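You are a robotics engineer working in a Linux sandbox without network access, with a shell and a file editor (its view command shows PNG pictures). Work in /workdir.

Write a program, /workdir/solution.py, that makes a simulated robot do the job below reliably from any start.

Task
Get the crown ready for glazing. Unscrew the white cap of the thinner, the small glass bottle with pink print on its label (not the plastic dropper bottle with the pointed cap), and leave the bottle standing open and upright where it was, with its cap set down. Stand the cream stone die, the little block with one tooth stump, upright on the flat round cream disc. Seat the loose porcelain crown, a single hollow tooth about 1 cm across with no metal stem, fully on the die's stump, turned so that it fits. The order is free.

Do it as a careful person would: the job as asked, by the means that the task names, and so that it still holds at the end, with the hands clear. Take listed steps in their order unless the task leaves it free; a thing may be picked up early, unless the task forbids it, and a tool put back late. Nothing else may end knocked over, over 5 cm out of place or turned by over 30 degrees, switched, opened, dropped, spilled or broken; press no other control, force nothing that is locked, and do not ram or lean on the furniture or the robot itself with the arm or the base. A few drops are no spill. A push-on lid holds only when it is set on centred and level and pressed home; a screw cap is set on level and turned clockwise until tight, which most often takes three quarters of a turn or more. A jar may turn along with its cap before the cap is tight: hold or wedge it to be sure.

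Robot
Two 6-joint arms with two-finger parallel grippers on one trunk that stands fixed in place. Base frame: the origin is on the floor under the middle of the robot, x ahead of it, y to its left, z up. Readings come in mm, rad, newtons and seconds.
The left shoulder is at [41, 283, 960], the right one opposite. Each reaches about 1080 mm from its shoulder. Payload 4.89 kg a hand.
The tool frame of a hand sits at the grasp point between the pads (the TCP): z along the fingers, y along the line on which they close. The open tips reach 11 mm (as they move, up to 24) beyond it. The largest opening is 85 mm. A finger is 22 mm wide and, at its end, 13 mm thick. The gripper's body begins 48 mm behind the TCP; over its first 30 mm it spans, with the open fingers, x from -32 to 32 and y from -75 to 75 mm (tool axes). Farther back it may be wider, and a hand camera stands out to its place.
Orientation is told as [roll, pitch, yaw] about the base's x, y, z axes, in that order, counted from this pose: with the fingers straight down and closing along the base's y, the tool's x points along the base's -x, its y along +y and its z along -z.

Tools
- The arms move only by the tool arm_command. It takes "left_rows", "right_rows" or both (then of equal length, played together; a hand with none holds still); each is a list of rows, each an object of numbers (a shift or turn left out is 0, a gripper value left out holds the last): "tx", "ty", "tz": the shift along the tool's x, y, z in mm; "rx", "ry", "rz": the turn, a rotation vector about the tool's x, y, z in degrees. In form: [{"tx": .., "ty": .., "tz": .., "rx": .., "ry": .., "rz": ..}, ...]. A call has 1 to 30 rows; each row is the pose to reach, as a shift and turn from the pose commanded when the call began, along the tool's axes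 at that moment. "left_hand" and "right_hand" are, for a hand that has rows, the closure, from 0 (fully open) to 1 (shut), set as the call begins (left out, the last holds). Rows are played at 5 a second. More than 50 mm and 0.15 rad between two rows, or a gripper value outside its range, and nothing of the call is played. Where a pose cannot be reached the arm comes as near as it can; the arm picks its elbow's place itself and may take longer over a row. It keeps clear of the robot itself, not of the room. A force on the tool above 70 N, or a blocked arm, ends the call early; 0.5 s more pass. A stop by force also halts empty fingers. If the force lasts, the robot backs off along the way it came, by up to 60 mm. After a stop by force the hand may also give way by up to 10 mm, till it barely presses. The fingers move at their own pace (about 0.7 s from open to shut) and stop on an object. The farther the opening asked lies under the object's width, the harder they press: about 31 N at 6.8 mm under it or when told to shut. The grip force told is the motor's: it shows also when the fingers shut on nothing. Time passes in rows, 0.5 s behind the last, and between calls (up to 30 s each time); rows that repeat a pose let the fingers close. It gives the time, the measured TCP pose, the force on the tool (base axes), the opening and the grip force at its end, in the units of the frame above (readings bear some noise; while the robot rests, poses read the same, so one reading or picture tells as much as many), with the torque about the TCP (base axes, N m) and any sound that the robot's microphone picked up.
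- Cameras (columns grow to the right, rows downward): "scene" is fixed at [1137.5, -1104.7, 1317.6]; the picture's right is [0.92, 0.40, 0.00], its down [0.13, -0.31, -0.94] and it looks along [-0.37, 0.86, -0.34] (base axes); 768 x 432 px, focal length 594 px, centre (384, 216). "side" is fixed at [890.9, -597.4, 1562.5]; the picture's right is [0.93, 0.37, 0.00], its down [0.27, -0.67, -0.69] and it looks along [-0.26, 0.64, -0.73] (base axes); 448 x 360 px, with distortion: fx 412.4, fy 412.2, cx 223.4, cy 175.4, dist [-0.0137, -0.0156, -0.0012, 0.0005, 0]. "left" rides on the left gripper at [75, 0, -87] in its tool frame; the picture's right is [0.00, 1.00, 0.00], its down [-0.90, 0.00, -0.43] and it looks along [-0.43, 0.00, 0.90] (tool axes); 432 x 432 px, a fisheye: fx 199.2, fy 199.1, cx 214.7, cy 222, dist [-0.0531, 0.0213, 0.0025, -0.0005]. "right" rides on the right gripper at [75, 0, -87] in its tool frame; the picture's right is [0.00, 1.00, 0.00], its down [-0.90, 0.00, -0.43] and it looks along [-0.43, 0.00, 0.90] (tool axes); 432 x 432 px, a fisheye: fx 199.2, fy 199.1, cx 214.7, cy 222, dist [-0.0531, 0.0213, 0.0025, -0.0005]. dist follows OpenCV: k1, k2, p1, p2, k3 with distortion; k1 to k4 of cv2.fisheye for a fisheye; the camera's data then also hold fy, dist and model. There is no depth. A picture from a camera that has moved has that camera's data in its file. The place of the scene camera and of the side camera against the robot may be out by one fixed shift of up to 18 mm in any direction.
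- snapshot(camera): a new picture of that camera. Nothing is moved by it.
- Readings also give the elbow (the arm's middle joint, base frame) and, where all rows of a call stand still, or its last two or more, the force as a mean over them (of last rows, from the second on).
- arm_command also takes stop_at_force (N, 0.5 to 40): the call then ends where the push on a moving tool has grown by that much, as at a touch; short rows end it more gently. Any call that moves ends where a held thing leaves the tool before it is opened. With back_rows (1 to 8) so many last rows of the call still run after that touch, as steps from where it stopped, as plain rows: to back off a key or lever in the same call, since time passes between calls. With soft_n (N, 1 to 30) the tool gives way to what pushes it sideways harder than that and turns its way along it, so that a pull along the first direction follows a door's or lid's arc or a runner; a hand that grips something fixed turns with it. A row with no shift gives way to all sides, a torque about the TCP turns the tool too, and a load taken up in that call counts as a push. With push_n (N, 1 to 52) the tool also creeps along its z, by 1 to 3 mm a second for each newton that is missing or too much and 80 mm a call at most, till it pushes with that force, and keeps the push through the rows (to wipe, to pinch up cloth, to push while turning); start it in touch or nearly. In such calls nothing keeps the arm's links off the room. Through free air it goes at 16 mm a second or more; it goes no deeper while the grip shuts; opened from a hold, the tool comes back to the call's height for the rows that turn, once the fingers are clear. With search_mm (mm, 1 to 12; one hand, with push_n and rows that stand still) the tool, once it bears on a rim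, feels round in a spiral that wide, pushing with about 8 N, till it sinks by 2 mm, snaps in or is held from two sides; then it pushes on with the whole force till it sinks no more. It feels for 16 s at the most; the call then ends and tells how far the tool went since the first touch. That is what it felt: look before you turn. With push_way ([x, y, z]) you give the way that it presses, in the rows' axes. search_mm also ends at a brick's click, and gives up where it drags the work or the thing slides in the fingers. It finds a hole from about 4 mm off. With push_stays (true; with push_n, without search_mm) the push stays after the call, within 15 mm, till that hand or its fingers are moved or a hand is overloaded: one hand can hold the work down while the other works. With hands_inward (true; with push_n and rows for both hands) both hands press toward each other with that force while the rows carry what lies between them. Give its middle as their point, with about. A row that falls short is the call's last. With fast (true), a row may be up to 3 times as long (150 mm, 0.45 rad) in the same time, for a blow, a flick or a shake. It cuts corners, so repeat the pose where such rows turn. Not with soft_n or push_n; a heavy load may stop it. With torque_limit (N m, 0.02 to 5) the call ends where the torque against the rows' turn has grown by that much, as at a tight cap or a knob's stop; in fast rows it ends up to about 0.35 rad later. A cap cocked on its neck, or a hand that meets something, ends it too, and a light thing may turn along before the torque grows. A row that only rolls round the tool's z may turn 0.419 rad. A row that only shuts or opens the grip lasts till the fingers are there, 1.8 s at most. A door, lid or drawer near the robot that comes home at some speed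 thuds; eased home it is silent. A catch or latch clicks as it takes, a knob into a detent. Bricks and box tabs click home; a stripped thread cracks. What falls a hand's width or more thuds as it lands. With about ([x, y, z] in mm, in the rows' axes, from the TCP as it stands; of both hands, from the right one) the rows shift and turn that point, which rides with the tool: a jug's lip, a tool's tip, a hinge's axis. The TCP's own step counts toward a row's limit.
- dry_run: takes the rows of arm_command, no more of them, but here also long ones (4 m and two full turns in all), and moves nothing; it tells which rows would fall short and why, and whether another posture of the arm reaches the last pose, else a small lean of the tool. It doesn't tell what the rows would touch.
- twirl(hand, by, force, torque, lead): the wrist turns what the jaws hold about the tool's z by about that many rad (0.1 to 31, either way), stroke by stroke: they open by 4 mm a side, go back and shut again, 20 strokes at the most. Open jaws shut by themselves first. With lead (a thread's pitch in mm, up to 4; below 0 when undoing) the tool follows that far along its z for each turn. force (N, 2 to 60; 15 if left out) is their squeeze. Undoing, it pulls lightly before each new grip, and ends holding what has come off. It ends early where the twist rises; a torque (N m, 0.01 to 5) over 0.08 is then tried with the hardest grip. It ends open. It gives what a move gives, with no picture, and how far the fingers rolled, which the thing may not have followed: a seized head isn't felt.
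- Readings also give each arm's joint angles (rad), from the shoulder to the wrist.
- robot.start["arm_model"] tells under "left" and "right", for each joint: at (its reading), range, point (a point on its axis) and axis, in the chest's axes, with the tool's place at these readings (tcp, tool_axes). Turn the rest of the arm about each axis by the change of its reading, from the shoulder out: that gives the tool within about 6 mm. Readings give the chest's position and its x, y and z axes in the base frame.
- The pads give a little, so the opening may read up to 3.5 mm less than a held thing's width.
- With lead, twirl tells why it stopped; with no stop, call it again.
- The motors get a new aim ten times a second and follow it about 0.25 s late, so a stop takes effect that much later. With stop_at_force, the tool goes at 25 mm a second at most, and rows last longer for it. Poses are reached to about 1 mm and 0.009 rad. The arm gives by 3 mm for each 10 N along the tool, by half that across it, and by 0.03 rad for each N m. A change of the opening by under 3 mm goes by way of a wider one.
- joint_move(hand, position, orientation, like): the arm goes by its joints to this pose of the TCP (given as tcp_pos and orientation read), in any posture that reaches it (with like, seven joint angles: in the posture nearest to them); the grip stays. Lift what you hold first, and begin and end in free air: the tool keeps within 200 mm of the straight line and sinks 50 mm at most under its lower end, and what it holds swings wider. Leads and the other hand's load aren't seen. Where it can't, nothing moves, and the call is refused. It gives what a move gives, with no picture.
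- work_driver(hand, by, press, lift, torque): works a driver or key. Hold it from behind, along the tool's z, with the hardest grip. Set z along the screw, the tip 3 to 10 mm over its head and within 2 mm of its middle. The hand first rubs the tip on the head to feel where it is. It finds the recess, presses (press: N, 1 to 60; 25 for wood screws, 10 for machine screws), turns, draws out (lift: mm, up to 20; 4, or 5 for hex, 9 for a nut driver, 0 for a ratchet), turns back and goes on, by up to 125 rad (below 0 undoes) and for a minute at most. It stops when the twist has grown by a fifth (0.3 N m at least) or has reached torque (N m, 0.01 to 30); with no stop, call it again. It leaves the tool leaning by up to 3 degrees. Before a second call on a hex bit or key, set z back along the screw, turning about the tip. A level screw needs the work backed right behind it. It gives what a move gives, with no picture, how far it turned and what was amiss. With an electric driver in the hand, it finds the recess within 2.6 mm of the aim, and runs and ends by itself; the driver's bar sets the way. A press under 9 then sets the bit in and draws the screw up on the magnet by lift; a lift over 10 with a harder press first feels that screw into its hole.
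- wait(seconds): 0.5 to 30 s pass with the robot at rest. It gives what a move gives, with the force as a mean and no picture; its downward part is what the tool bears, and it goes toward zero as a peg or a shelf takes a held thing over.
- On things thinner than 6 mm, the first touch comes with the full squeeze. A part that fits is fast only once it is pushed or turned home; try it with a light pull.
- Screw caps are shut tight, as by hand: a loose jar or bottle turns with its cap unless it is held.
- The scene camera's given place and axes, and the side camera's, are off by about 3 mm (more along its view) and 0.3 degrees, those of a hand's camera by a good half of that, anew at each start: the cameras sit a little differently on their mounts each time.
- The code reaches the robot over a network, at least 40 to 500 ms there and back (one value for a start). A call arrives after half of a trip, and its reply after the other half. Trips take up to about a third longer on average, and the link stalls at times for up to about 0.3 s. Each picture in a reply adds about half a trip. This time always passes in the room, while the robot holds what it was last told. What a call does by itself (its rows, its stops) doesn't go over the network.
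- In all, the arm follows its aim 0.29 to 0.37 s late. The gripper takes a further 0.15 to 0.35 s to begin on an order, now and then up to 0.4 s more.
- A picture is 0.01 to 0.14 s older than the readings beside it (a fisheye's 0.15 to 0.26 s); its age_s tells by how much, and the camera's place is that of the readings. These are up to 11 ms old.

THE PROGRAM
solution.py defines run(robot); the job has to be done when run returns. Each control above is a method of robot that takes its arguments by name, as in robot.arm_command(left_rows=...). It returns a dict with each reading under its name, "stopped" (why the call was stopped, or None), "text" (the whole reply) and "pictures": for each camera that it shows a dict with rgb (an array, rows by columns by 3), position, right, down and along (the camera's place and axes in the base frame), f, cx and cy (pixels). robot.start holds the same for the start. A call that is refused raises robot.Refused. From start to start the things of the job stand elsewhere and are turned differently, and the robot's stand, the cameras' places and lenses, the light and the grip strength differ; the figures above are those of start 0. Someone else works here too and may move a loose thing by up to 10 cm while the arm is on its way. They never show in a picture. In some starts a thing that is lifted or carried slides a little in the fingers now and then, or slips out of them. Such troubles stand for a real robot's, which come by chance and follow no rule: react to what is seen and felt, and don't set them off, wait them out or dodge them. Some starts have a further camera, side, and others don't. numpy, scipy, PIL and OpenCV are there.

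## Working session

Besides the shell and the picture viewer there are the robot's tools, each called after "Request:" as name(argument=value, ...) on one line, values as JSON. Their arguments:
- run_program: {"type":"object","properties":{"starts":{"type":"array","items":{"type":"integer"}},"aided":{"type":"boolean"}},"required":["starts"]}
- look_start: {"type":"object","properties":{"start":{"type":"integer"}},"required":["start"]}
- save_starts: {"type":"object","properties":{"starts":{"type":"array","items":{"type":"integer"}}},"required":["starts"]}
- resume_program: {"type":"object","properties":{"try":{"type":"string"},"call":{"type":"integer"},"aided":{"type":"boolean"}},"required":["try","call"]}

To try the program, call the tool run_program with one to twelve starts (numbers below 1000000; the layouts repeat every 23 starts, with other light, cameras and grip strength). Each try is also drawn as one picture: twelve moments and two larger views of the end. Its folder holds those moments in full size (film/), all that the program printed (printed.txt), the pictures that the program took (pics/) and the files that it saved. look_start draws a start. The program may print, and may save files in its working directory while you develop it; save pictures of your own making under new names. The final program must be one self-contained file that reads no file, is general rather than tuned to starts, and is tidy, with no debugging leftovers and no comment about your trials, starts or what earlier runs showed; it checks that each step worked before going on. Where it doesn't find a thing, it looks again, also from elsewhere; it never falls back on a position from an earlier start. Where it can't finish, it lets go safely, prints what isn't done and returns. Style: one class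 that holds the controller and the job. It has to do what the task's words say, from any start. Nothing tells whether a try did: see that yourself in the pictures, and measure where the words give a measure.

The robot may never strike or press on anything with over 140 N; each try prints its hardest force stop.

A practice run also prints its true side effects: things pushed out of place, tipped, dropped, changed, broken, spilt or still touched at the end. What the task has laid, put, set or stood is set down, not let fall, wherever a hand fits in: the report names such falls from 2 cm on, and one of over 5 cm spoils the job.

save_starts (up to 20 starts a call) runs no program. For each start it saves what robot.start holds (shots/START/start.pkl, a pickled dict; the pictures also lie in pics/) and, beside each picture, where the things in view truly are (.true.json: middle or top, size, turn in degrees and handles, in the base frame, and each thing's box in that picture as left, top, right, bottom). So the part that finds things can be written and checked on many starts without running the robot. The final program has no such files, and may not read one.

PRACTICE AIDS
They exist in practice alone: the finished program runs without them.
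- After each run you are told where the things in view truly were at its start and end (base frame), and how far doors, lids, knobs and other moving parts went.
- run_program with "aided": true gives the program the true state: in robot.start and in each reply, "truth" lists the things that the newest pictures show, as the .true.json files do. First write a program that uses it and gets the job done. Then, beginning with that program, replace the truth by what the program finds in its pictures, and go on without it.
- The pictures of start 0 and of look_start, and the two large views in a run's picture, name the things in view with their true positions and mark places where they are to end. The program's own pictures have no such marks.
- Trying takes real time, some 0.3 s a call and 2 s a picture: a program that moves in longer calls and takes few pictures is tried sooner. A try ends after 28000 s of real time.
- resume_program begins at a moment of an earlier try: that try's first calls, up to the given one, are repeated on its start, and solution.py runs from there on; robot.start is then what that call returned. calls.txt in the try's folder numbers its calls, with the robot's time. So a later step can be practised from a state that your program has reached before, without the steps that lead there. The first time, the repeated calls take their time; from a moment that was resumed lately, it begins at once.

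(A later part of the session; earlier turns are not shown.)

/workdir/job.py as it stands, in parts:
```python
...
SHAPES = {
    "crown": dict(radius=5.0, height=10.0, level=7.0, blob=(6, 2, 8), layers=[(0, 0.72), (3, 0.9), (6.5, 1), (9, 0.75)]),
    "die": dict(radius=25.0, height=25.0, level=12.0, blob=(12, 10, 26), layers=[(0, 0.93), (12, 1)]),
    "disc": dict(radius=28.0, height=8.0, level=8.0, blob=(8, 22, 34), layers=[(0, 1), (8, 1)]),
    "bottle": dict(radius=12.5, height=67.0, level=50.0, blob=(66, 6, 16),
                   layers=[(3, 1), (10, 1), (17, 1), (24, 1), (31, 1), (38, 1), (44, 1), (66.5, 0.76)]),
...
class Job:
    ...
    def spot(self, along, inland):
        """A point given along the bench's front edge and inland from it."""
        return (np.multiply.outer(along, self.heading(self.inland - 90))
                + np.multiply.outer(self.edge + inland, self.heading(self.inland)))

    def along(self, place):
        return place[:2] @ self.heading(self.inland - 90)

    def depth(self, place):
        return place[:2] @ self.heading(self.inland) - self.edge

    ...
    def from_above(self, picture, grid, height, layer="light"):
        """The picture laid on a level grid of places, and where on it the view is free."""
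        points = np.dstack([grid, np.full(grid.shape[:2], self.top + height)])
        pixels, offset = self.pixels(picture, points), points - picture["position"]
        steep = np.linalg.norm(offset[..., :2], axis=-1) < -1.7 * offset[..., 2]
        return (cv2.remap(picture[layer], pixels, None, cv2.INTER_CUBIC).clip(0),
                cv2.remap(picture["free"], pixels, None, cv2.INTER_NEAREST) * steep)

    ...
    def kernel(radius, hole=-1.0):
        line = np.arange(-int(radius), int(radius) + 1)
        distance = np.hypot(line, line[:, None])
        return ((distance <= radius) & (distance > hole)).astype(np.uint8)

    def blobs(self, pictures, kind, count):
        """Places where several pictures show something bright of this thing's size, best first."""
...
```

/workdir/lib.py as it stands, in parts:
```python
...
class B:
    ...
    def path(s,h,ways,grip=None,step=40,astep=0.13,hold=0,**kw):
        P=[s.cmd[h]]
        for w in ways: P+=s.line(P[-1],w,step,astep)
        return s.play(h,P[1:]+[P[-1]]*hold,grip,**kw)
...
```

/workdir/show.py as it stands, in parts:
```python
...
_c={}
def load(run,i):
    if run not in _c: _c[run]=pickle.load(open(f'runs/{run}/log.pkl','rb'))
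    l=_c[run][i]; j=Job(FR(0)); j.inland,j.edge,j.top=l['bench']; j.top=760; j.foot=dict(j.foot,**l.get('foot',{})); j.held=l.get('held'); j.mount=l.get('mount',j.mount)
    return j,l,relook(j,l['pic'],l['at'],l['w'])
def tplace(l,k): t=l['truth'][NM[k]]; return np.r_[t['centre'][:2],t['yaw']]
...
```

```bash
cd /workdir; sed -n 700,960p job.py; cat dev.py
```

```text
    def crown_height(self):
        """Feel with the shut finger tips how far the top of the crown is over the die's foot."""
        here = self.at["right"]
        for tilt in (0, 10, 20, 30):
            # leaning tips meet the crown with their lower corner
            options = [option for yaw in here[3] + np.arange(-180, 180, 30) for option in self.upright_poses(
                self.stump() + (9 if tilt else 0) * self.heading(yaw), self.foot["die"] + SEATED_TOP, [yaw], tilt, 0, ["die"])
                if option[1] > 2.6]
            if options:
                break
        else:
            raise RuntimeError("the crown cannot be reached")
        pose = max(options, key=lambda option: option[1] - abs(option[0][3] - here[3]) / 30)[0]
        self.travel("right", self.raised(pose, 13))
        self.grip("right", 0)
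        self.feel("right", self.raised(pose, -5), step=1.0)
        height = self.measured("right")[0][2] - pose[2] + SEATED_TOP
        self.move("right", self.raised(pose, 16), step=15)
        self.grip("right", NARROW)
        return height

    def let_go(self):
        """After a trouble: put down what is still held, and take both hands clear of the work."""
        self.take_reading("right")
        if self.held and self.grip("right", 0) < 5:
            self.things[self.held], self.held = np.r_[self.tips()[:2], 0.0], None
        if not self.held:
            self.grip("right", max(NARROW, min(self.state["right_grip_width"] + 8, 60)))
        if self.tips()[2] < CRUISE - TIP or self.left_way:
            self.move("right", self.raised(self.at["right"], 25 if self.left_way else CRUISE - TIP - self.tips()[2]), step=15)
        self.free_left()
        if self.held:
            self.set_down()
        self.grip("right", NARROW)

    # ------------------------------------------------------------------ the job

    def prepare(self):
        if not self.find_edge([self.robot.start["pictures"][hand] for hand in SHOULDERS]):
            raise RuntimeError("the bench's edge was not found")
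        self.move("left", LEFT_REST)
        self.survey()

    def stump(self):
        die = self.things["die"]
        return die[:2] + self.turned(STUMP, die[2])

    def seating_poses(self, turn, tilt):
        """Poses that hold the crown seated, if it was gripped at this turn from its own yaw."""
        return self.upright_poses(self.stump(), self.foot["die"] + STUMP_FOOT + CROWN_GRIP,
                                  [self.things["die"][2] + turn], tilt, 20, ["die", "crown"])

    def take_crown(self):
        """Pick the crown so that it can be seated; gives the grip's turn and where the crown is along the pads."""
        self.locate("die")
        crown = self.locate("crown")
        options = [(min(room, seat_room) - tilt / 3 - (abs(pose[3] - 25) + abs(seat[3] - 25)) / 150, pose, turn)
                   for tilt in (0, 10, 20) for turn in (0, 90, 180, 270)
                   for pose, room in self.upright_poses(crown, CROWN_GRIP, [crown[2] + turn], tilt, NARROW, ["crown"])
                   for seat, seat_room in self.seating_poses(turn, tilt) if min(room, seat_room) > 2]
        if not options:
            raise RuntimeError("the crown cannot be brought to the stump")
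        _, pose, turn = max(options, key=lambda option: option[0])
        self.pick("crown", pose, NARROW, 10.0)
        ahead = (crown[:2] - self.tips()[:2]) @ self.heading(pose[3])
        lift = self.tips()[2] - pose[2] + self.top - TIP * self.axes(pose)[2, 2]
        self.move("right", self.raised(pose, 20), step=15)
        return turn, pose[4], ahead, lift

    def seat_crown(self):
        turn, tilt, ahead, lift = self.take_crown()
        self.confirm("die", within=4)
        options = [pose for pose, room in self.seating_poses(turn, tilt) if room > 2]
        if not options:
            raise RuntimeError("the stump cannot be reached with this grip")
        seat = options[0] + np.r_[-ahead * self.heading(options[0][3]), lift, 0, 0]
        self.travel("right", self.raised(seat, 11))
        self.settle("right")
        self.insert(seat)
        self.things.pop("crown")
        self.done.add("crown")
        self.release(20, self.raised(seat, 12))
        self.grip("right", NARROW)

    def insert(self, seat):
        """Lower the crown until it snaps home. Where it stops on top of the stump, try again a little aside."""
        nudges = [(0, 0), (1.8, 0), (-1.8, 0), (0, 1.6), (0, -1.6), (3.6, 0), (-3.6, 0), (1.8, 1.6), (-1.8, -1.6), (1.8, -1.6),
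                  (-1.8, 1.6), (5.4, 0), (-5.4, 0)]
        for nudge in self.turned(np.array(nudges), seat[3]):
            goal = seat + np.r_[nudge, 0, 0, 0]
            self.move("right", np.r_[goal[:2], self.at["right"][2:]])
            if not self.feel("right", self.raised(goal, -5), force=4, step=0.7):
                raise RuntimeError("the crown did not meet the stump")
            snapped = "snap" in self.state["text"]
            if not snapped and self.at["right"][2] < seat[2] + 4.5:
                down = (-self.axes(seat)[2]).tolist()
                snapped = "snap" in self.call("arm_command", right_rows=[{}] * 8, push_n=10, push_way=down)["text"]
                self.take_reading("right")
            if self.state["right_grip_width"] < 5:
                raise RuntimeError("the crown has left the fingers")
            if snapped or self.at["right"][2] < seat[2] + 1:
                return
            self.move("right", self.raised(goal, max(11, self.at["right"][2] - seat[2] + 3)), step=10)
        raise RuntimeError("the crown did not slide onto the stump")

    def stand_die(self):
        self.confirm("disc")
        die = self.confirm("die")
        options = []
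        for tilt, (middle, turn, width), flip in itertools.product((0, 10, 20, 30), DIE_GRIPS, (0, 180)):
            grasps = self.upright_poses(die[:2] + self.turned(middle, die[2]), 2.5, [die[2] + turn + flip], tilt, width + 18, ["die"])
            places = self.die_poses(self.turned(middle, -turn - flip), tilt, width + 18) if grasps else []
            options += [(min(room, max(room for _, room in places)) - tilt / 3 - abs(pose[3] - self.at["right"][3]) / 90 - width / 4,
                         pose, width, self.turned(middle, -turn - flip), turn + flip) for pose, room in grasps if places and room > 2]
        if not options:
            raise RuntimeError("the die cannot be brought to the disc")
        _, pose, width, middle, turn = max(options, key=lambda option: option[0])
        self.pick("die", pose, width + 18, width)
        self.move("right", self.raised(pose, 20), step=15)
        disc = self.confirm("disc")
        places = self.die_poses(middle, pose[4], width + 18)
        if not places:
            raise RuntimeError("the disc cannot be reached with this grip")
        goal = max(places, key=lambda option: option[1] - abs(option[0][3] - self.at["right"][3]) / 40)[0]
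        self.travel("right", self.raised(goal, 14))
        self.settle("right")
        if not self.feel("right", self.raised(goal, -7)):
            raise RuntimeError("the die did not meet the disc")
        self.release(width + 18, self.raised(goal, self.standing("die") + 6))
        self.grip("right", NARROW)
        self.things["die"], self.foot["die"] = np.r_[disc[:2], self.wrap(goal[3] - turn)], SHAPES["disc"]["height"]
        if "crown" in self.done and abs(self.crown_height() - SEATED_TOP) > 1.2:
            self.foot["die"] = 0.0
            raise RuntimeError("the crown does not stand on the die on the disc")
        self.done |= {"die", "disc"}

    def die_poses(self, middle, tilt, opening):
        """Poses that stand the die on the disc, if it is gripped this far from its middle."""
        return [option for yaw in range(-180, 180, 20) for option in self.upright_poses(
            self.things["disc"][:2] + self.turned(middle, yaw), SHAPES["disc"]["height"] + 2.5, [yaw], tilt, opening,
            ["die", "disc"]) if option[1] > 2]

    def bottle_grips(self, place):
        """The left hand's pose on the bottle, and the tilt and yaws of the right hand's strokes on the cap."""
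        options = []
        for side, tilt in itertools.product(range(-100, -55, 10), (12, 18, 24, 30)):
            hold = self.pose(place, 18, side, 50, beyond=16)
            room = self.room("left", [hold, self.pose(place, 18, side, 50, beyond=50)], 47, ["bottle"])
            yaws = [yaw for yaw in range(side + 145, side + 216, 5) if self.reaches("right", self.pose(place, 75, yaw, tilt))]
            if len(yaws) > 4 and room > 2 and self.reaches("left", hold):
                options.append((len(yaws) + room / 2 - tilt / 4 - abs(side + 90) / 20, hold, tilt, np.array(yaws)))
        if not options:
            raise RuntimeError("the hands cannot meet at the bottle")
        return max(options, key=lambda option: option[0])[1:]

    def lookout(self, place):
        """A pose at the bench's edge from which the right hand watches this place."""
        return np.r_[self.spot(self.along(place) - 30, 35), self.top + 130, self.inland + 90, 0]

    def hold_bottle(self):
        place = self.locate("bottle")
        hold, tilt, yaws = self.bottle_grips(place)
        before = self.pose(place, 18, hold[3], hold[4], beyond=86)
        self.travel("right", self.lookout(place))
        along, depth = self.along(before), self.depth(before)
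        for back, inland in ((340, 40), (300, 70), (400, 70), (260, 20)):
            way = [LEFT_REST, np.r_[self.spot(along - back, inland), self.top + 120, self.inland - 80, 30],
                   np.r_[self.spot(along - 180, depth - 35), self.top + 95, self.inland - 110, 50], before]
            if self.room("left", self.spread(way, 20), 47) > 2 and self.can_follow("left", self.spread(way)):
                break
        else:
            raise RuntimeError("there is no free way for the left hand")
        self.left_way = way[:1]
        for corner in way[1:]:
            self.move("left", corner, left_hand=1 - 47 / 85)
            self.left_way.append(corner)
        seen = self.glance("bottle", place)
        if seen is None or np.linalg.norm((seen - place)[:2]) > 8:
            raise RuntimeError("the bottle is no longer where it was")
        self.move("left", self.pose(place, 18, hold[3], hold[4], beyond=45), step=20)
        self.settle("left")
        if self.feel("left", hold, force=4, step=5):
            raise RuntimeError("the left hand met something on its way to the bottle")
        self.settle("left")
        if abs(self.grip("left", 0) - 24.5) > 3:
            raise RuntimeError("the bottle was not where the fingers shut")
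        self.play("left", [self.raised(hold, -2)] * 2)
        return place, tilt, yaws

    def free_left(self):
        """Let go of the bottle and take the left hand back the way it came."""
        if self.left_way:
            self.grip("left", 47)
            self.move("left", self.left_way[-1], step=15)
            self.move("left", *self.left_way[::-1])
            self.left_way = []

    def unscrew(self, place, tilt, yaws):
        """Turn the cap stroke by stroke until a light pull lifts it off."""
        height = 53.3 + 11 * np.sin(np.radians(tilt))
        self.travel("right", self.pose(place, 76, yaws[0], tilt))
        self.settle("right")
        if self.feel("right", self.pose(place, height, yaws[0], tilt), force=4, step=3):
            raise RuntimeError("the fingers met something on their way to the cap")
        rise = CAP_PITCH * np.ptp(yaws) / 360
        for _ in range(int(900 / np.ptp(yaws))):
            if abs(self.grip("right", 0) - 18.5) > 2.5:
                raise RuntimeError("the cap was not where the fingers shut")
            stroke = [self.pose(place, height + rise * (yaw - yaws[0]) / np.ptp(yaws), yaw, tilt) for yaw in yaws]
            if not self.play("right", stroke[1:] + [self.raised(stroke[-1], 2)] + [self.raised(stroke[-1], 4)] * 5):
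                raise RuntimeError("a stroke on the cap was stopped")
            if self.state["right_wrist_force"][2] > -2:
                if not self.feel("right", self.raised(stroke[-1], 24), force=5, step=2):
                    self.held = "cap"
                    self.things["open bottle"] = self.things.pop("bottle")
                    self.done.add("bottle")
                    return
            self.play("right", [stroke[-1]])
            self.grip("right", NARROW)
            height += 0.6 * rise
            self.play("right", [self.pose(place, height, yaw, tilt) for yaw in yaws[::-1]])
        raise RuntimeError("the cap did not come off")

    def open_thinner(self):
        place, tilt, yaws = self.hold_bottle()
        self.unscrew(place, tilt, yaws)
        self.free_left()
        self.set_down()
        self.travel("right", self.lookout(place))
        if self.glance("open bottle", place) is None:
            raise RuntimeError("the bottle does not stand where it was")

    def attempt(self, step):
        """Run one step; after a trouble, say what it was and let go. True if the step went through."""
        for action in (step, self.let_go):
            try:
                action()
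                return action is step
            except (RuntimeError, self.robot.Refused) as trouble:
                print(f"{action.__name__}: {trouble}")
        return False

    def work(self):
        steps = {"crown": (self.seat_crown, "the crown is not seated on the die"),
                 "die": (self.stand_die, "the die does not stand on the disc"),
                 "bottle": (self.open_thinner, "the thinner is not open")}
        if self.attempt(self.prepare):
            for kind, (step, _) in steps.items():
                for _ in range(4):
                    if kind not in self.done:
                        self.attempt(step)
        for kind, (_, lack) in steps.items():
            if kind not in self.done:
                print("Not done:", lack)


def run(robot):
    Job(robot).work()


import pickle,sys
np.set_printoptions(precision=1,suppress=True,linewidth=200)
class Dev(Job):
    def __init__(s,robot):
        super().__init__(robot); s.log=[]; s.truth={}; s.tag=''; s.f=open('dev.txt','w'); s.first={}
        s.take(robot.start)
    def say(s,*a): print(round(s.state['time_s']),*a,file=s.f,flush=True)
    def take(s,r):
        for t in r.get('truth',[]) or []:
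            o=s.truth.get(t['name'])
            if o and 'lamp' in t['name'] and o!=t and {k:v for k,v in o.items() if k!='box'}!={k:v for k,v in t.items() if k!='box'}: s.say('  LAMP',t['name'],t['centre'])
            if o and t['name'] in NAMES.values() and not (t['name']=='lid' and s.left_way) and (np.abs(np.subtract(o['centre'],t['centre'])).max()>2 or abs(o.get('tilt',0)-t.get('tilt',0))>3): s.say('  moved',t['name'],o['centre'],'->',t['centre'],t.get('yaw'),t.get('tilt'),'held',s.held,'tips',s.tips())
            s.truth[t['name']]=t
    def call(s,name,**a):
        w=s.state['right_grip_width']; r=super().call(name,**a); s.take(r)
        heard=[l for l in r.get('text','').split('\n') if l.startswith('heard')]
        if heard or (r.get('stopped') and 'as was asked' not in r['stopped']): s.say('  !',heard,(r.get('stopped') or '')[:110],'tips',s.tips(),'held',s.held)
        if s.held and 'right_hand' not in a and abs(w-s.state['right_grip_width'])>0.8: s.say('  width',w,s.state['right_grip_width'],'tips',s.tips())
        return r
    def look(s,hand='right'):
        p=super().look(hand); s.tag=sys._getframe(1).f_code.co_name+' '+str(sys._getframe(1).f_locals.get('kind',''))
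        s.log.append(dict(tag=s.tag,cam=hand,pic={k:v for k,v in p.items() if k not in('light','free')},at=s.at[hand].copy(),bench=(s.inland,s.edge,s.top),truth={k:v for k,v in s.truth.items() if k in NAMES.values()},t=s.state['time_s'],w=s.state[hand+'_grip_width'],held=s.held,mount=s.mount,foot=dict(s.foot)))
        return p
    def tr(s,k):
        t=s.truth.get(NAMES[k])
        return np.zeros(3) if t is None else np.r_[t['centre'][:2],t.get('yaw',0)]
    def err(s,k,p):
        if p is None: return None
        e=p-s.tr(k); return np.r_[e[:2],s.wrap(e[2])] if k in('die','crown') else e[:2]
    def inspect(s,kind,guess):
        r=super().inspect(kind,guess); s.say('inspect',kind,s.err(kind,r),'mount',(s.mount*[1,1,1,1e3,1e3,1e3])); return r
    def glance(s,kind,guess):
        r=super().glance(kind,guess); s.say('glance',kind,s.err(kind,r)); return r
    def match(s,p,kind,*a,**k):
        r=super().match(p,kind,*a,**k)
        if sys._getframe(1).f_code.co_name in('inspect','glance'): s.say('  m',kind,'#%d'%(len(s.log)-1),s.at['right'][3:].round(),s.err(kind,r[0]),round(r[1],2),round(r[2],2))
        return r
    def survey(s):
        super().survey(); s.say('survey',{k:s.err(k,v).round().tolist() for k,v in s.things.items()},'top',round(s.top,1))
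    def feel(s,hand,goal,force=3.,step=1.5):
        r=super().feel(hand,goal,force,step)
        s.say('feel',sys._getframe(1).f_code.co_name,r,'off goal',s.measured(hand)[0]-goal[:3],'F',s.state[hand+'_wrist_force']); return r
    def crown_height(s):
        r=super().crown_height(); s.say('crown height',round(r,2)); return r
    def grip(s,h,o):
        r=super().grip(h,o)
        if o==0: s.say('grip',h,r,s.at[h])
        return r
    def attempt(s,step):
        s.say('==',step.__name__)
        try: return super().attempt(step)
        finally: s.save()
    def let_go(s): s.say('== let go'); super().let_go()
    def save(s): pickle.dump(s.log,open('log.pkl','wb'))
NAMES={'crown':'porcelain crown','die':'stone die','disc':'flat firing disc','bottle':'thinner bottle','open bottle':'thinner bottle','cap':'lid'}
def run(robot):
    j=Dev(robot)
    try: j.work()
    finally: j.save()
```

```bash
cd /workdir; cat sv1.py show.py fake.py st1.py; ls runs
```

```text
from show import *
import glob,os,show,time
for run in sys.argv[1:] or sorted(os.path.basename(os.path.dirname(f)) for f in glob.glob('runs/*/dev.txt') if os.path.exists(f[:-7]+'log.pkl')):
    show._c.clear(); pics=[load(run,i)[2] for i in range(8)]; j,l,p=load(run,7); s=run; t0=time.time()
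    for k in('die','disc','bottle'):
        r=j.recognise(pics,k)
        if r is not None: j.things[k]=r
        s+=f' {k} {None if r is None else (r-tplace(l,k))[:2].round()}'
    print(s,[(b-tplace(l,'crown'))[:2].round().tolist() for b in j.blobs(pics,'crown',3)],round(time.time()-t0,1))
# show logged pictures: python show.py RUN idx...   (raw, with mask) ; suffix z = zoom on the tagged thing with the fitted model
import sys,pickle,numpy as np,cv2
from job import *
from off1 import FR,relook,NM
from vis import ortho,nz,label
from mont import mont
NM=dict(NM); NM['open bottle']=NM['bottle']; NM['cap']='lid'
_c={}
def load(run,i):
    if run not in _c: _c[run]=pickle.load(open(f'runs/{run}/log.pkl','rb'))
    l=_c[run][i]; j=Job(FR(0)); j.inland,j.edge,j.top=l['bench']; j.top=760; j.foot=dict(j.foot,**l.get('foot',{})); j.held=l.get('held'); j.mount=l.get('mount',j.mount)
    return j,l,relook(j,l['pic'],l['at'],l['w'])
def tplace(l,k): t=l['truth'][NM[k]]; return np.r_[t['centre'][:2],t['yaw']]
def view(run,i,zoom=False,k=None):
    j,l,p=load(run,i)
    if not zoom: return label(p['rgb'][...,::-1].copy(),f'{run[4:]} #{i} {l["tag"]}')
    k=k or l['tag'].split(' ',1)[1]; g=tplace(l,k); pl,sc,ld=j.match(p,k,g,12); half=SHAPES[k]['radius']*1.3+(6 if 'bottle' not in k else 22); n=300
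    im=nz(ortho(p,np.r_[pl[:2],760+j.foot[k]+SHAPES[k]['level']],0,half,n))
    for q in j.marks(k,pl,p['position'])[0]: cv2.circle(im,(int((q[0]/half+1)*n/2),int((1-q[1]/half)*n/2)),1,(0,0,255),-1)
    return label(im,f'{run[9:]}#{i} {sc:.2f} {ld:.2f} {(pl-g).round(1)}')
if __name__=='__main__':
    ims=[];run=None
    for a in sys.argv[1:]:
        if 'start' in a: run=a
        else: ims.append(view(run,int(a.rstrip('z')),a.endswith('z')))
    mont(ims,'v/a.png',3 if ims[0].shape[0]>400 else 4)
# kinematic stand-in for the robot, to check plans offline
import sys,pickle,time,numpy as np
import job; from job import *
from lib import Arm,lampclear,rpy
from edge1 import truth
from scipy.spatial.transform import Rotation as Rot
np.set_printoptions(precision=1,suppress=True,linewidth=170)
class Fake:
    class Refused(Exception): pass
    def __init__(s,n):
        s.start=pickle.load(open(f'shots/{n}/start.pkl','rb')); T=truth(n); b=np.array(T['thinner bottle']['centre'][:2]); s.off=np.r_[b-[813,-63],0]
        s.T={'bottle':np.r_[b,0],'crown':np.r_[np.array([665,71])+s.off[:2],-45],'die':np.r_[T['stone die']['centre'][:2],T['stone die']['yaw']],'disc':np.r_[T['flat firing disc']['centre'][:2],0]}
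        s.A={h:Arm(s.start,h) for h in SHOULDERS}; s.q={h:np.array(s.start[h+'_joint angles'])[Arm.J] for h in SHOULDERS}
        s.w={'left':85,'right':85}; s.lamp={'left':(999,),'right':(999,)}; s.t=0; s.calls=0; s.pics=0; s.widths=[]; s.force=0; s.arms=(999,)
    def read(s):
        r={'stopped':None,'text':'','time_s':s.t}
        for h in SHOULDERS:
            p,R=s.A[h].fk(s.q[h])[:2]; r.update({h+'_tcp_pos':p.tolist(),h+'_orientation':rpy(R),h+'_grip_width':s.w[h],h+'_wrist_force':[0,0,s.force]})
        return r
    def follow(s,h,rows,check):
        q=s.q[h]; p,R=s.A[h].fk(q)[:2]; last=(p,R)
        for r in rows:
            g=(p+R@[r.get(k,0) for k in('tx','ty','tz')],R@Rot.from_rotvec([r.get(k,0) for k in('rx','ry','rz')],degrees=True).as_matrix())
            if check: assert np.linalg.norm(g[0]-last[0])<=50 and Rot.from_matrix(last[1].T@g[1]).magnitude()<=.15,(r,'row too long')
            last=g; q,e=s.A[h].ik(*g,q)
            if e>1: return q,False
            if check:
                c=lampclear(s.A[h].caps(q),s.off); s.lamp[h]=min(s.lamp[h],(round(c),s.stage,g[0].round().tolist()))
                o='left' if h=='right' else 'right'
                P=[np.concatenate([np.c_[np.linspace(a,b,8),np.full(8,r)] for a,b,r in s.A[k].caps(qq)]) for k,qq in((h,q),(o,s.q[o]))]
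                s.arms=min(s.arms,(round((np.linalg.norm(P[0][:,None,:3]-P[1][None,:,:3],axis=2)-P[0][:,None,3]-P[1][None,:,3]).min()),s.stage))
        return q,True
    def dry_run(s,**a):
        h='left' if 'left_rows' in a else 'right'; s.calls+=1; assert len(a[h+'_rows'])<=30
        return {'text':'every row is in reach' if s.follow(h,a[h+'_rows'],False)[1] else 'short'}
    def arm_command(s,**a):
        h='left' if 'left_rows' in a else 'right'; assert len(a[h+'_rows'])<=30
        s.q[h],ok=s.follow(h,a[h+'_rows'],True); s.t+=len(a[h+'_rows'])*.2+.7; s.calls+=1
        if not ok: print('   SHORT',h,s.stage)
        if h+'_hand' in a: s.w[h]=85*(1-a[h+'_hand'])
        return s.read()
    def wait(s,seconds): s.t+=seconds; s.calls+=1; return s.read()
C0=pickle.load(open('clutter0.pkl','rb'))
class FJ(Job):
    def find_edge(s,p): s.inland,s.edge,s.top=45,376.5+s.robot.off[:2].sum()*.7071,760; return True
    def touch_bench(s,p): s.move('right',s.pose(s.spot(s.along(s.at['right']),-13),63,-45,0),right_hand=1-NARROW/85)
    def look(s,hand='right'): s.robot.pics+=1; s.settle(hand); return None
    def blobs(s,p,k,n): return [s.robot.T[k].copy()]*n
    def recognise(s,p,k): return s.robot.T[k].copy()
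    def map_clutter(s,p): s.clutter=C0+np.r_[s.robot.off,0]
    def match(s,p,k,g,*a,**kw): return s.robot.T[k.replace('open ','')].copy(),.9,.3
    def lever(s,*a): return np.zeros((2,6))
    def feel(s,hand,goal,force=3.,step=1.5):
        c=sys._getframe(1).f_code.co_name; back={'set_down':7,'crown_height':5,'insert':4.9,'stand_die':7}.get(c,0)
        super().feel(hand,s.raised(goal,back),force,step); return back>0
    def grip(s,h,o):
        super().grip(h,o)
        if o==0:
            f=sys._getframe(1); s.robot.w[h]=s.state[h+'_grip_width']={'pick':f.f_locals.get('width'),'hold_bottle':24.5,'unscrew':18.5}.get(f.f_code.co_name,0)
            if f.f_code.co_name=='unscrew': s.n=getattr(s,'n',0)+1; s.robot.force=-6*(s.n<3); s.info['cap']=(f.f_locals['tilt'],int(f.f_locals['yaws'][0]),int(f.f_locals['yaws'][-1]),int(s.at['left'][3]))
            if f.f_code.co_name=='pick': s.info[f.f_locals['kind']]=s.at['right'][3:].round().tolist()
        return s.state[h+'_grip_width']
    def move(s,hand,*c,**k):
        if hasattr(s,'info') and s.things:
            r=s.room(hand,s.spread([s.at[hand],*c],10)); f=sys._getframe(1).f_code.co_name
            if r<3 and f=='travel': print('   tight',hand,s.robot.stage,sys._getframe(2).f_code.co_name,round(r,1))
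        super().move(hand,*c,**k)
    def travel(s,hand,goal):
        try: super().travel(hand,goal)
        except RuntimeError:
            print('   from',s.at[hand],'to',goal,sys._getframe(1).f_code.co_name,'held',s.held,'rooms',s.room(hand,[s.at[hand]]),s.room(hand,[goal]),'low',s.stays_low(s.at[hand]),s.stays_low(goal),s.things)
            for c in list(s.routes(s.at[hand],goal))[:10]:
                P=s.spread([s.at[hand],*c],20); print('     ',all(s.stays_low(p) for p in P),round(s.room(hand,P),1),all(s.reaches(hand,p) for p in P),s.robot.dry_run(right_rows=s.rows(s.measured(hand),P[::-(len(P)//30+1)][::-1]))['text'][:5],end=';')
            print(); raise
def trial(n,shift=None):
    r=Fake(n)
    if shift: r.T[shift[0]][:2]+=shift[1]
    j=FJ(r); j.info={}; t0=time.time()
    try:
        for r.stage in ('prepare','seat_crown','stand_die','open_thinner'): getattr(j,r.stage)()
    except RuntimeError as e: print('   FAIL',r.stage,e)
    print(n,shift or '',j.info,'lamp',r.lamp,'arms',r.arms,'t',round(r.t),'calls',r.calls,'pics',r.pics,'cpu',round(time.time()-t0))
if __name__=='__main__':
    for n in sys.argv[1:]: trial(int(n))
from show import *
import show,glob,os
def views(kind,runs=None,per=6):
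    for run in runs or sorted(os.path.basename(os.path.dirname(f)) for f in glob.glob('runs/*/dev.txt') if os.path.exists(f[:-7]+'log.pkl')):
        L=pickle.load(open(f'runs/{run}/log.pkl','rb')); show._c.clear(); show._c[run]=L; seen=set()
        for i,l in enumerate(L):
            if l['tag'] in('inspect '+kind,'glance '+kind) and NM[kind] in l['truth']:
                g=tplace(l,kind); key=(round(l['at'][3]),round(l['at'][4]),l['held'])
                if key in seen or len(seen)>=per or (np.linalg.norm(l['pic']['position'][:2]-g[:2])>70 and kind in('die','crown')): continue
                seen.add(key); yield (run,i,g,*load(run,i))
if __name__=='__main__':
    kind=sys.argv[1]; last=None; S=[]
    for run,i,g,j,l,p in views(kind):
        pl,sc,ld=j.match(p,kind,g+[2,-1,17],14)[:3]; e=j.wrap(pl[2]-g[2]); S.append((sc,ld,e))
        if run!=last: print('\n'+run[4:],end=': '); last=run
        print(f'#{i} {sc:.2f} {ld:.2f} {e:.0f}' if kind in('die','crown') else f'#{i} {sc:.2f} {(pl-g)[:2].round()}',end=' | ')
    print('\nmedian',np.median(S,0))
003_start0
004_start14
005_start14
006_start14
007_start14
008_start14
009_start14
010_start0
010_start1
010_start12
010_start13
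010_start19
010_start2
010_start22
010_start27
010_start33
010_start4
010_start6
010_start9
011_start14
012_start14
013_start14
014_start14
015_start14
016_start0
016_start1
016_start12
016_start13
016_start19
016_start2
016_start22
016_start4
017_start1
018_start4
```

```bash
cd /workdir; python show.py 016_start0 2 3 4 5 6 7; cat off1.py | head -40; cat vis.py mont.py
```

```text
# offline helper: rebuild a Job round logged pictures
import pickle,numpy as np,cv2,time,sys
from job import *
from mont import mont
np.set_printoptions(precision=2,suppress=True,linewidth=170)
class FR:
    def __init__(s,n): s.start=pickle.load(open(f'shots/{n%23}/start.pkl','rb'))
def relook(j,pic,at,w):
    j.at['right']=at; j.state['right_grip_width']=w; j.settle=lambda h:None
    j.call=lambda *a,**k:{'pictures':{'right':pic}}
    return j.look()
NM={'crown':'porcelain crown','die':'stone die','disc':'flat firing disc','bottle':'thinner bottle'}
if __name__=='__main__':
    ims=[]
    for n in (0,1,2,4,6,9,12,13,19,22,27,33):
        L=pickle.load(open(f'runs/010_start{n}/log.pkl','rb')); j=Job(FR(n)); j.inland,j.edge,_=L[0]['edge']; j.top=760
        T={t['name']:t for l in L[1:] for t in l['read']['truth']}
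        pics=[relook(j,l['pic'],np.r_[l['read']['right_tcp_pos'],-45,0],85) for l in L[1:7]]
        t0=time.time(); s=str(n)
        for k in SHAPES:
            p=j.blobs(pics,k,3)[0] if k=='crown' else j.recognise(pics,k)
            if p is not None: j.things[k]=p
            s+=f" {k} {None if p is None else (p-[*T[NM[k]]['centre'][:2],T[NM[k]]['yaw']]).round()[:3 if k=='die' else 2]}"
        print(s,[round(j.pinkness(p,j.things['bottle']),2) for p in pics[:4]],round(time.time()-t0,1))
        j.map_clutter(pics)
        im=np.zeros((230,700,3),np.uint8)
        for x,y,r,h in j.clutter:
            u=j.along(np.array([x,y])); v=j.depth(np.array([x,y])); cv2.circle(im,(int(u+100)//2,228-int(v)//2),2,{14:(255,0,0),28:(255,255,0),45:(0,255,0),70:(0,255,255),100:(0,128,255),160:(0,0,255)}[int(h)],-1)
        for k,p in j.things.items(): cv2.circle(im,(int(j.along(p)+100)//2,228-int(j.depth(p))//2),int(SHAPES[k]['radius']/2),(255,255,255),1)
        ims.append(im)
    mont(ims[:8],'v/a.png',2)
    p=pics[2]; im=p['rgb'][...,::-1].copy(); im[p['free']==0]//=2; im[p['free']==0]+=np.uint8([60,0,0]); cv2.imwrite('v/b.png',im)
import numpy as np, cv2, pickle
from mont import mont
def project(pic,P):
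    P=np.asarray(P,float); d=P-pic['position']
    x=d@pic['right']; y=d@pic['down']; z=d@pic['along']
    fy=pic.get('fy',pic['f'])
    if pic.get('model')=='fisheye':
        r=np.hypot(x,y); th=np.arctan2(r,z); k=pic['dist']; t2=th*th
        td=th*(1+t2*(k[0]+t2*(k[1]+t2*(k[2]+t2*k[3])))); s=td/np.maximum(r,1e-9)
        return np.stack([pic['cx']+pic['f']*x*s,pic['cy']+fy*y*s],-1)
    x=x/z;y=y/z
    if 'dist' in pic:
        k1,k2,p1,p2,k3=pic['dist']; r2=x*x+y*y; g=1+r2*(k1+r2*(k2+r2*k3))
        x,y=x*g+2*p1*x*y+p2*(r2+2*x*x),y*g+p1*(r2+2*y*y)+2*p2*x*y
    return np.stack([pic['cx']+pic['f']*x,pic['cy']+fy*y],-1)
def zoom(pic,P,half=15,n=300,interp=cv2.INTER_CUBIC):
    P=np.asarray(P,float); a=P-pic['position']; a/=np.linalg.norm(a)
    r=np.cross(a,[0,0,1.]) if abs(a[2])<0.97 else pic['right']-a*(pic['right']@a); r/=np.linalg.norm(r); d=np.cross(a,r)
    g=np.linspace(-half,half,n); G=P+g[None,:,None]*r+g[:,None,None]*d
    uv=project(pic,G).astype(np.float32)
    return cv2.remap(np.ascontiguousarray(pic['rgb'][...,::-1]),uv[...,0],uv[...,1],interp)
def label(im,t):
    cv2.putText(im,str(t),(3,14),0,0.45,(0,255,255),1); return im
def ray(pic,uv):
    uv=np.asarray(uv,float); x=(uv[...,0]-pic['cx'])/pic['f']; y=(uv[...,1]-pic['cy'])/pic.get('fy',pic['f'])
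    if pic.get('model')=='fisheye':
        td=np.hypot(x,y); th=td.copy(); k=pic['dist']
        for _ in range(8):
            t2=th*th; th=td/(1+t2*(k[0]+t2*(k[1]+t2*(k[2]+t2*k[3]))))
        s=np.sin(th)/np.maximum(td,1e-9); x,y,z=x*s,y*s,np.cos(th)
    else: z=np.ones_like(x)
    d=x[...,None]*pic['right']+y[...,None]*pic['down']+z[...,None]*pic['along']
    return d/np.linalg.norm(d,axis=-1,keepdims=True)
def zpt(pic,P,half,n,u,v):
    P=np.asarray(P,float); a=P-pic['position']; a/=np.linalg.norm(a)
    r=np.cross(a,[0,0,1.]) if abs(a[2])<0.97 else pic['right']-a*(pic['right']@a); r/=np.linalg.norm(r); d=np.cross(a,r)
    g=lambda k:-half+2*half*k/(n-1)
    X=P+g(u)*r+g(v)*d-pic['position']; return X/np.linalg.norm(X)
def tri(os,ds):
    A=sum(np.eye(3)-np.outer(d,d) for d in ds); b=sum((np.eye(3)-np.outer(d,d))@o for o,d in zip(os,ds))
    X=np.linalg.solve(A,b); return X,[np.linalg.norm(np.cross(X-o,d)) for o,d in zip(os,ds)]
def ortho(pic,c,yaw=0,half=15,n=300,interp=cv2.INTER_CUBIC):
    # image right = local +x, image up = local +y
    g=np.linspace(-half,half,n); a=np.radians(yaw); ex=np.array([np.cos(a),np.sin(a),0]); ey=np.array([-np.sin(a),np.cos(a),0])
    G=np.asarray(c,float)+g[None,:,None]*ex-g[:,None,None]*ey
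    uv=project(pic,G).astype(np.float32)
    return cv2.remap(np.ascontiguousarray(pic['rgb'][...,::-1]),uv[...,0],uv[...,1],interp)
def nz(im,p=99): return cv2.convertScaleAbs(im,alpha=240/np.percentile(im,p))
from scipy.spatial.transform import Rotation as Rot
def fix(pic,c):
    p=dict(pic); M=np.stack([pic['right'],pic['down'],pic['along']],1)
    p['position']=pic['position']+M@c[:3]; M=M@Rot.from_rotvec(c[3:6]).as_matrix()
    p['right'],p['down'],p['along']=M.T; return p
def draw(pic,im,P,col=(0,255,0),s=1):
    for u,v in project(pic,P): cv2.circle(im,(int(round((u+.5)*s-.5)),int(round((v+.5)*s-.5))),1,col,-1)
import sys, cv2, numpy as np
def mont(files, out, cols=2, scale=1.0):
    ims=[cv2.imread(f) if isinstance(f,str) else f for f in files]
    h=max(i.shape[0] for i in ims); w=max(i.shape[1] for i in ims)
    rows=(len(ims)+cols-1)//cols
    M=np.zeros((rows*h,cols*w,3),np.uint8)
    for k,i in enumerate(ims):
        M[k//cols*h:k//cols*h+i.shape[0],k%cols*w:k%cols*w+i.shape[1]]=i
    if scale!=1: M=cv2.resize(M,None,fx=scale,fy=scale,interpolation=cv2.INTER_CUBIC if scale>1 else cv2.INTER_AREA)
    cv2.imwrite(out,M)
if __name__=='__main__':
    mont(sys.argv[4:],sys.argv[1],int(sys.argv[2]),float(sys.argv[3]))
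```

View /workdir/v/a.png

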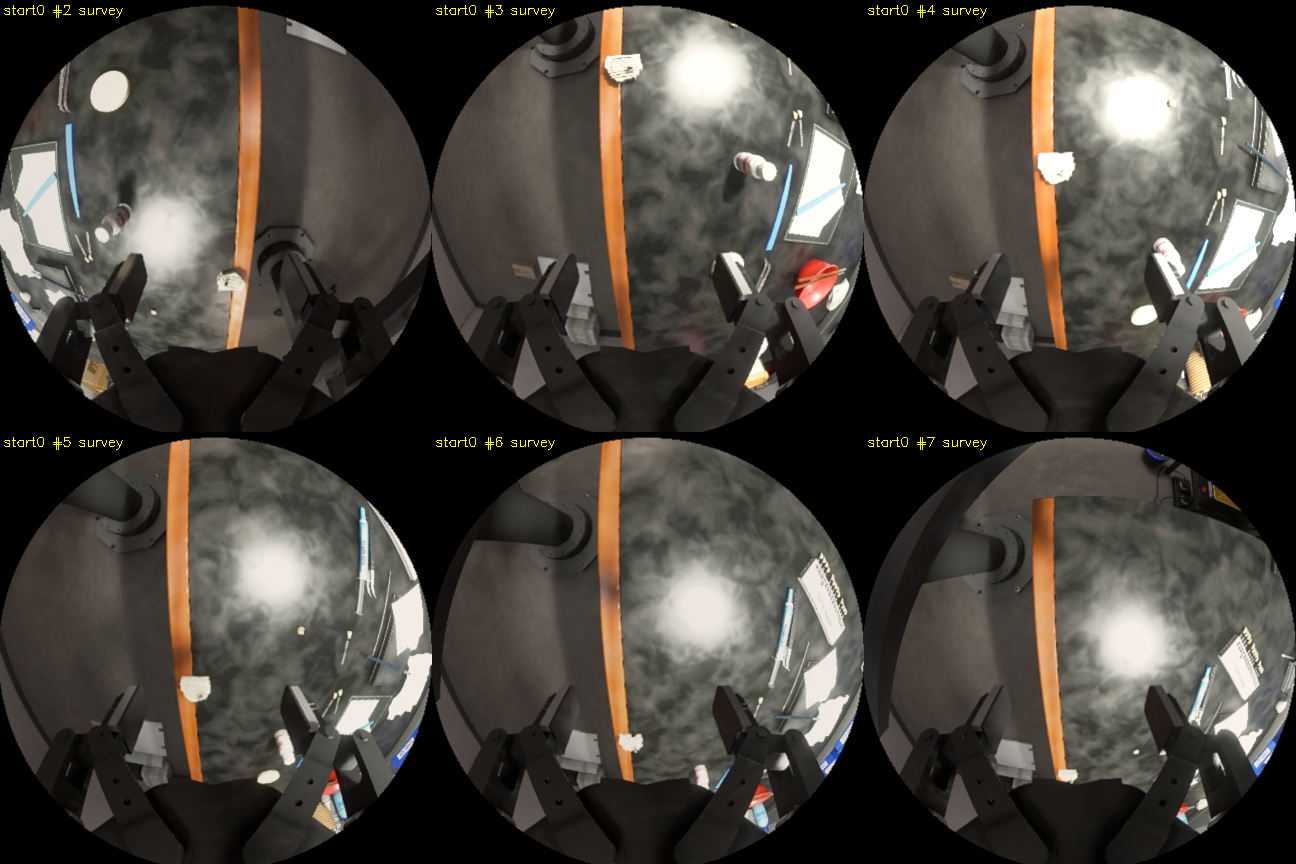

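```bash
cd /workdir; cat > bl1.py <<'E'
from show import *
import glob,os,show,time
def maps(j,pics,kind='crown'):
    height, inner, outer = SHAPES[kind]["blob"]; cell=1.
    stations = [j.along(p["position"]) for p in pics]
    grid = j.spot(*np.meshgrid(np.arange(min(stations) - 150, max(stations) + 150, cell), np.arange(-50, 330, cell)))
    out=[]
    for picture in pics:
        light, free = j.from_above(picture, grid, height)
        light = cv2.GaussianBlur(np.log(light + 15), (0, 0), 1)
        ground=cv2.morphologyEx(light, cv2.MORPH_OPEN, j.kernel(outer / cell))
        rise = light - ground
        a = cv2.erode(rise, j.kernel(inner / cell))
        rgb = j.from_above(picture, grid, height, "rgb")[0] + 15.0
        cream = cv2.GaussianBlur(np.log(rgb[..., 0] / rgb[..., 2]), (0, 0), 2.5)
        b=2.5 * (cream - cv2.blur(cream, (31, 31))).clip(-0.2, 0.1); c=- 1.3 * cv2.dilate(rise, j.kernel(21, 12))
        free = cv2.erode(free.astype(np.uint8), j.kernel(outer / cell))
        out.append((a,b,c,free,np.exp(ground)-15))
    return grid,out
for run in sys.argv[1:] or sorted(os.path.basename(os.path.dirname(f)) for f in glob.glob('runs/016*/dev.txt') if os.path.exists(f[:-7]+'log.pkl')):
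    show._c.clear(); pics=[load(run,i)[2] for i in range(8)]; j,l,p=load(run,7)
    grid,M=maps(j,pics)
    print(run)
    for name,pl in [('T',tplace(l,'crown'))]+[('L',b) for b in j.blobs(pics,'crown',3) if np.linalg.norm((b-tplace(l,'crown'))[:2])>10]:
        m=np.linalg.norm(grid-pl[:2],axis=-1)<4; s=f'  {name} a{j.along(pl):.0f} d{j.depth(pl):.0f}:'
        for i,(a,b,c,f,g) in enumerate(M):
            k=(a+b+c)[m].argmax()
            if f[m].any(): s+=f' #{i}[{a[m][k]:.2f} {b[m][k]:.2f} {c[m][k]:.2f} g{g[m][k]:.0f}]'
        print(s)
E
python bl1.py
```

```text
016_start0
  T a420 d144: #2[0.00 0.25 -1.04 g79] #4[0.15 0.04 -0.07 g211] #5[0.77 0.17 -0.14 g79] #7[0.56 0.09 -0.99 g79]
  L a519 d-22: #1[0.20 0.23 -0.34 g121] #2[0.27 0.25 -0.33 g69] #3[0.42 0.25 -0.39 g57] #4[0.31 0.25 -0.31 g73] #5[0.03 0.25 -0.14 g78] #6[0.00 0.25 -0.07 g102]
  L a147 d-21: #6[0.04 0.25 -0.12 g110] #7[0.06 0.25 -0.12 g129]
  L a1087 d-5: #0[0.08 0.25 -0.14 g49]
016_start1
  T a470 d142: #1[0.51 -0.17 -0.12 g145] #3[0.28 -0.08 -0.17 g184] #4[0.12 0.11 -0.14 g177] #5[0.83 -0.09 -0.17 g96] #7[0.74 -0.25 -0.19 g113]
  L a283 d240: #5[0.70 -0.03 -0.40 g116] #6[0.46 0.04 -0.33 g149] #7[0.45 0.06 -0.37 g152]
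  L a606 d-25: #0[0.00 0.25 -0.04 g108] #1[0.00 0.25 -0.08 g111] #2[0.00 0.25 -0.12 g69] #3[0.00 0.25 -0.09 g87] #4[0.08 0.25 -0.10 g99] #5[0.00 0.25 -0.14 g102]
016_start12
  T a420 d144: #2[0.69 -0.02 -0.13 g109] #4[0.18 0.18 -0.10 g168] #5[0.84 0.03 -0.14 g93] #7[0.88 -0.10 -0.38 g90]
  L a1082 d-2: #0[0.10 0.25 -0.14 g54]
  L a924 d322: #0[0.06 0.19 -0.05 g121]
016_start13
  T a420 d147: #2[0.55 0.03 -0.10 g125] #4[0.13 0.11 -0.06 g198] #5[0.63 0.10 -0.12 g120] #7[0.69 0.05 -0.19 g108]
  L a234 d241: #5[0.61 -0.04 -0.26 g126] #6[0.41 0.08 -0.21 g159] #7[0.40 -0.01 -0.28 g158]
  L a17 d-2: #7[0.23 0.25 -0.25 g72]
016_start19
  T a420 d142: #2[0.74 -0.03 -0.32 g95] #4[0.16 0.09 -0.08 g194] #5[0.66 0.08 -0.13 g111] #7[0.89 -0.07 -0.10 g85]
  L a1046 d-8: #0[0.09 0.25 -0.07 g57]
  L a162 d-17: #6[0.07 0.25 -0.09 g138] #7[0.15 0.25 -0.21 g107]
016_start2
  T a420 d144: #1[0.74 0.05 -0.20 g92] #3[0.33 0.21 -0.23 g120] #4[0.13 0.19 -0.11 g163] #5[0.63 0.18 -0.15 g98] #6[1.02 0.01 -0.18 g70]
  L a157 d-17: #6[0.07 0.25 -0.10 g122] #7[0.02 0.25 -0.10 g101]
  L a145 d-14: #6[0.03 0.25 -0.10 g123] #7[0.04 0.25 -0.12 g101]
016_start22
  T a370 d145: #2[0.79 -0.01 -0.38 g99] #4[0.33 0.11 -0.16 g166] #5[0.23 0.18 -0.13 g169] #6[0.88 0.11 -0.18 g80]
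  L a976 d-11: #0[0.03 0.25 -0.04 g56]
  L a767 d-19: #0[0.49 0.25 -0.33 g62] #1[0.18 0.25 -0.22 g107] #2[0.00 0.25 -0.16 g59] #3[0.12 0.25 -0.17 g71] #4[0.07 0.25 -0.21 g68]
016_start4
  T a370 d146: #2[0.75 0.00 -0.14 g101] #4[0.30 0.12 -0.15 g167] #5[0.26 0.17 -0.13 g166] #6[0.98 -0.05 -0.16 g83]
  L a185 d243: #6[0.70 -0.03 -0.43 g116] #7[0.54 0.13 -0.38 g140]
  L a788 d-19: #0[0.29 0.25 -0.28 g64] #1[0.20 0.25 -0.26 g95] #2[0.03 0.25 -0.17 g62] #3[0.07 0.25 -0.15 g69] #4[0.07 0.25 -0.17 g61]
```

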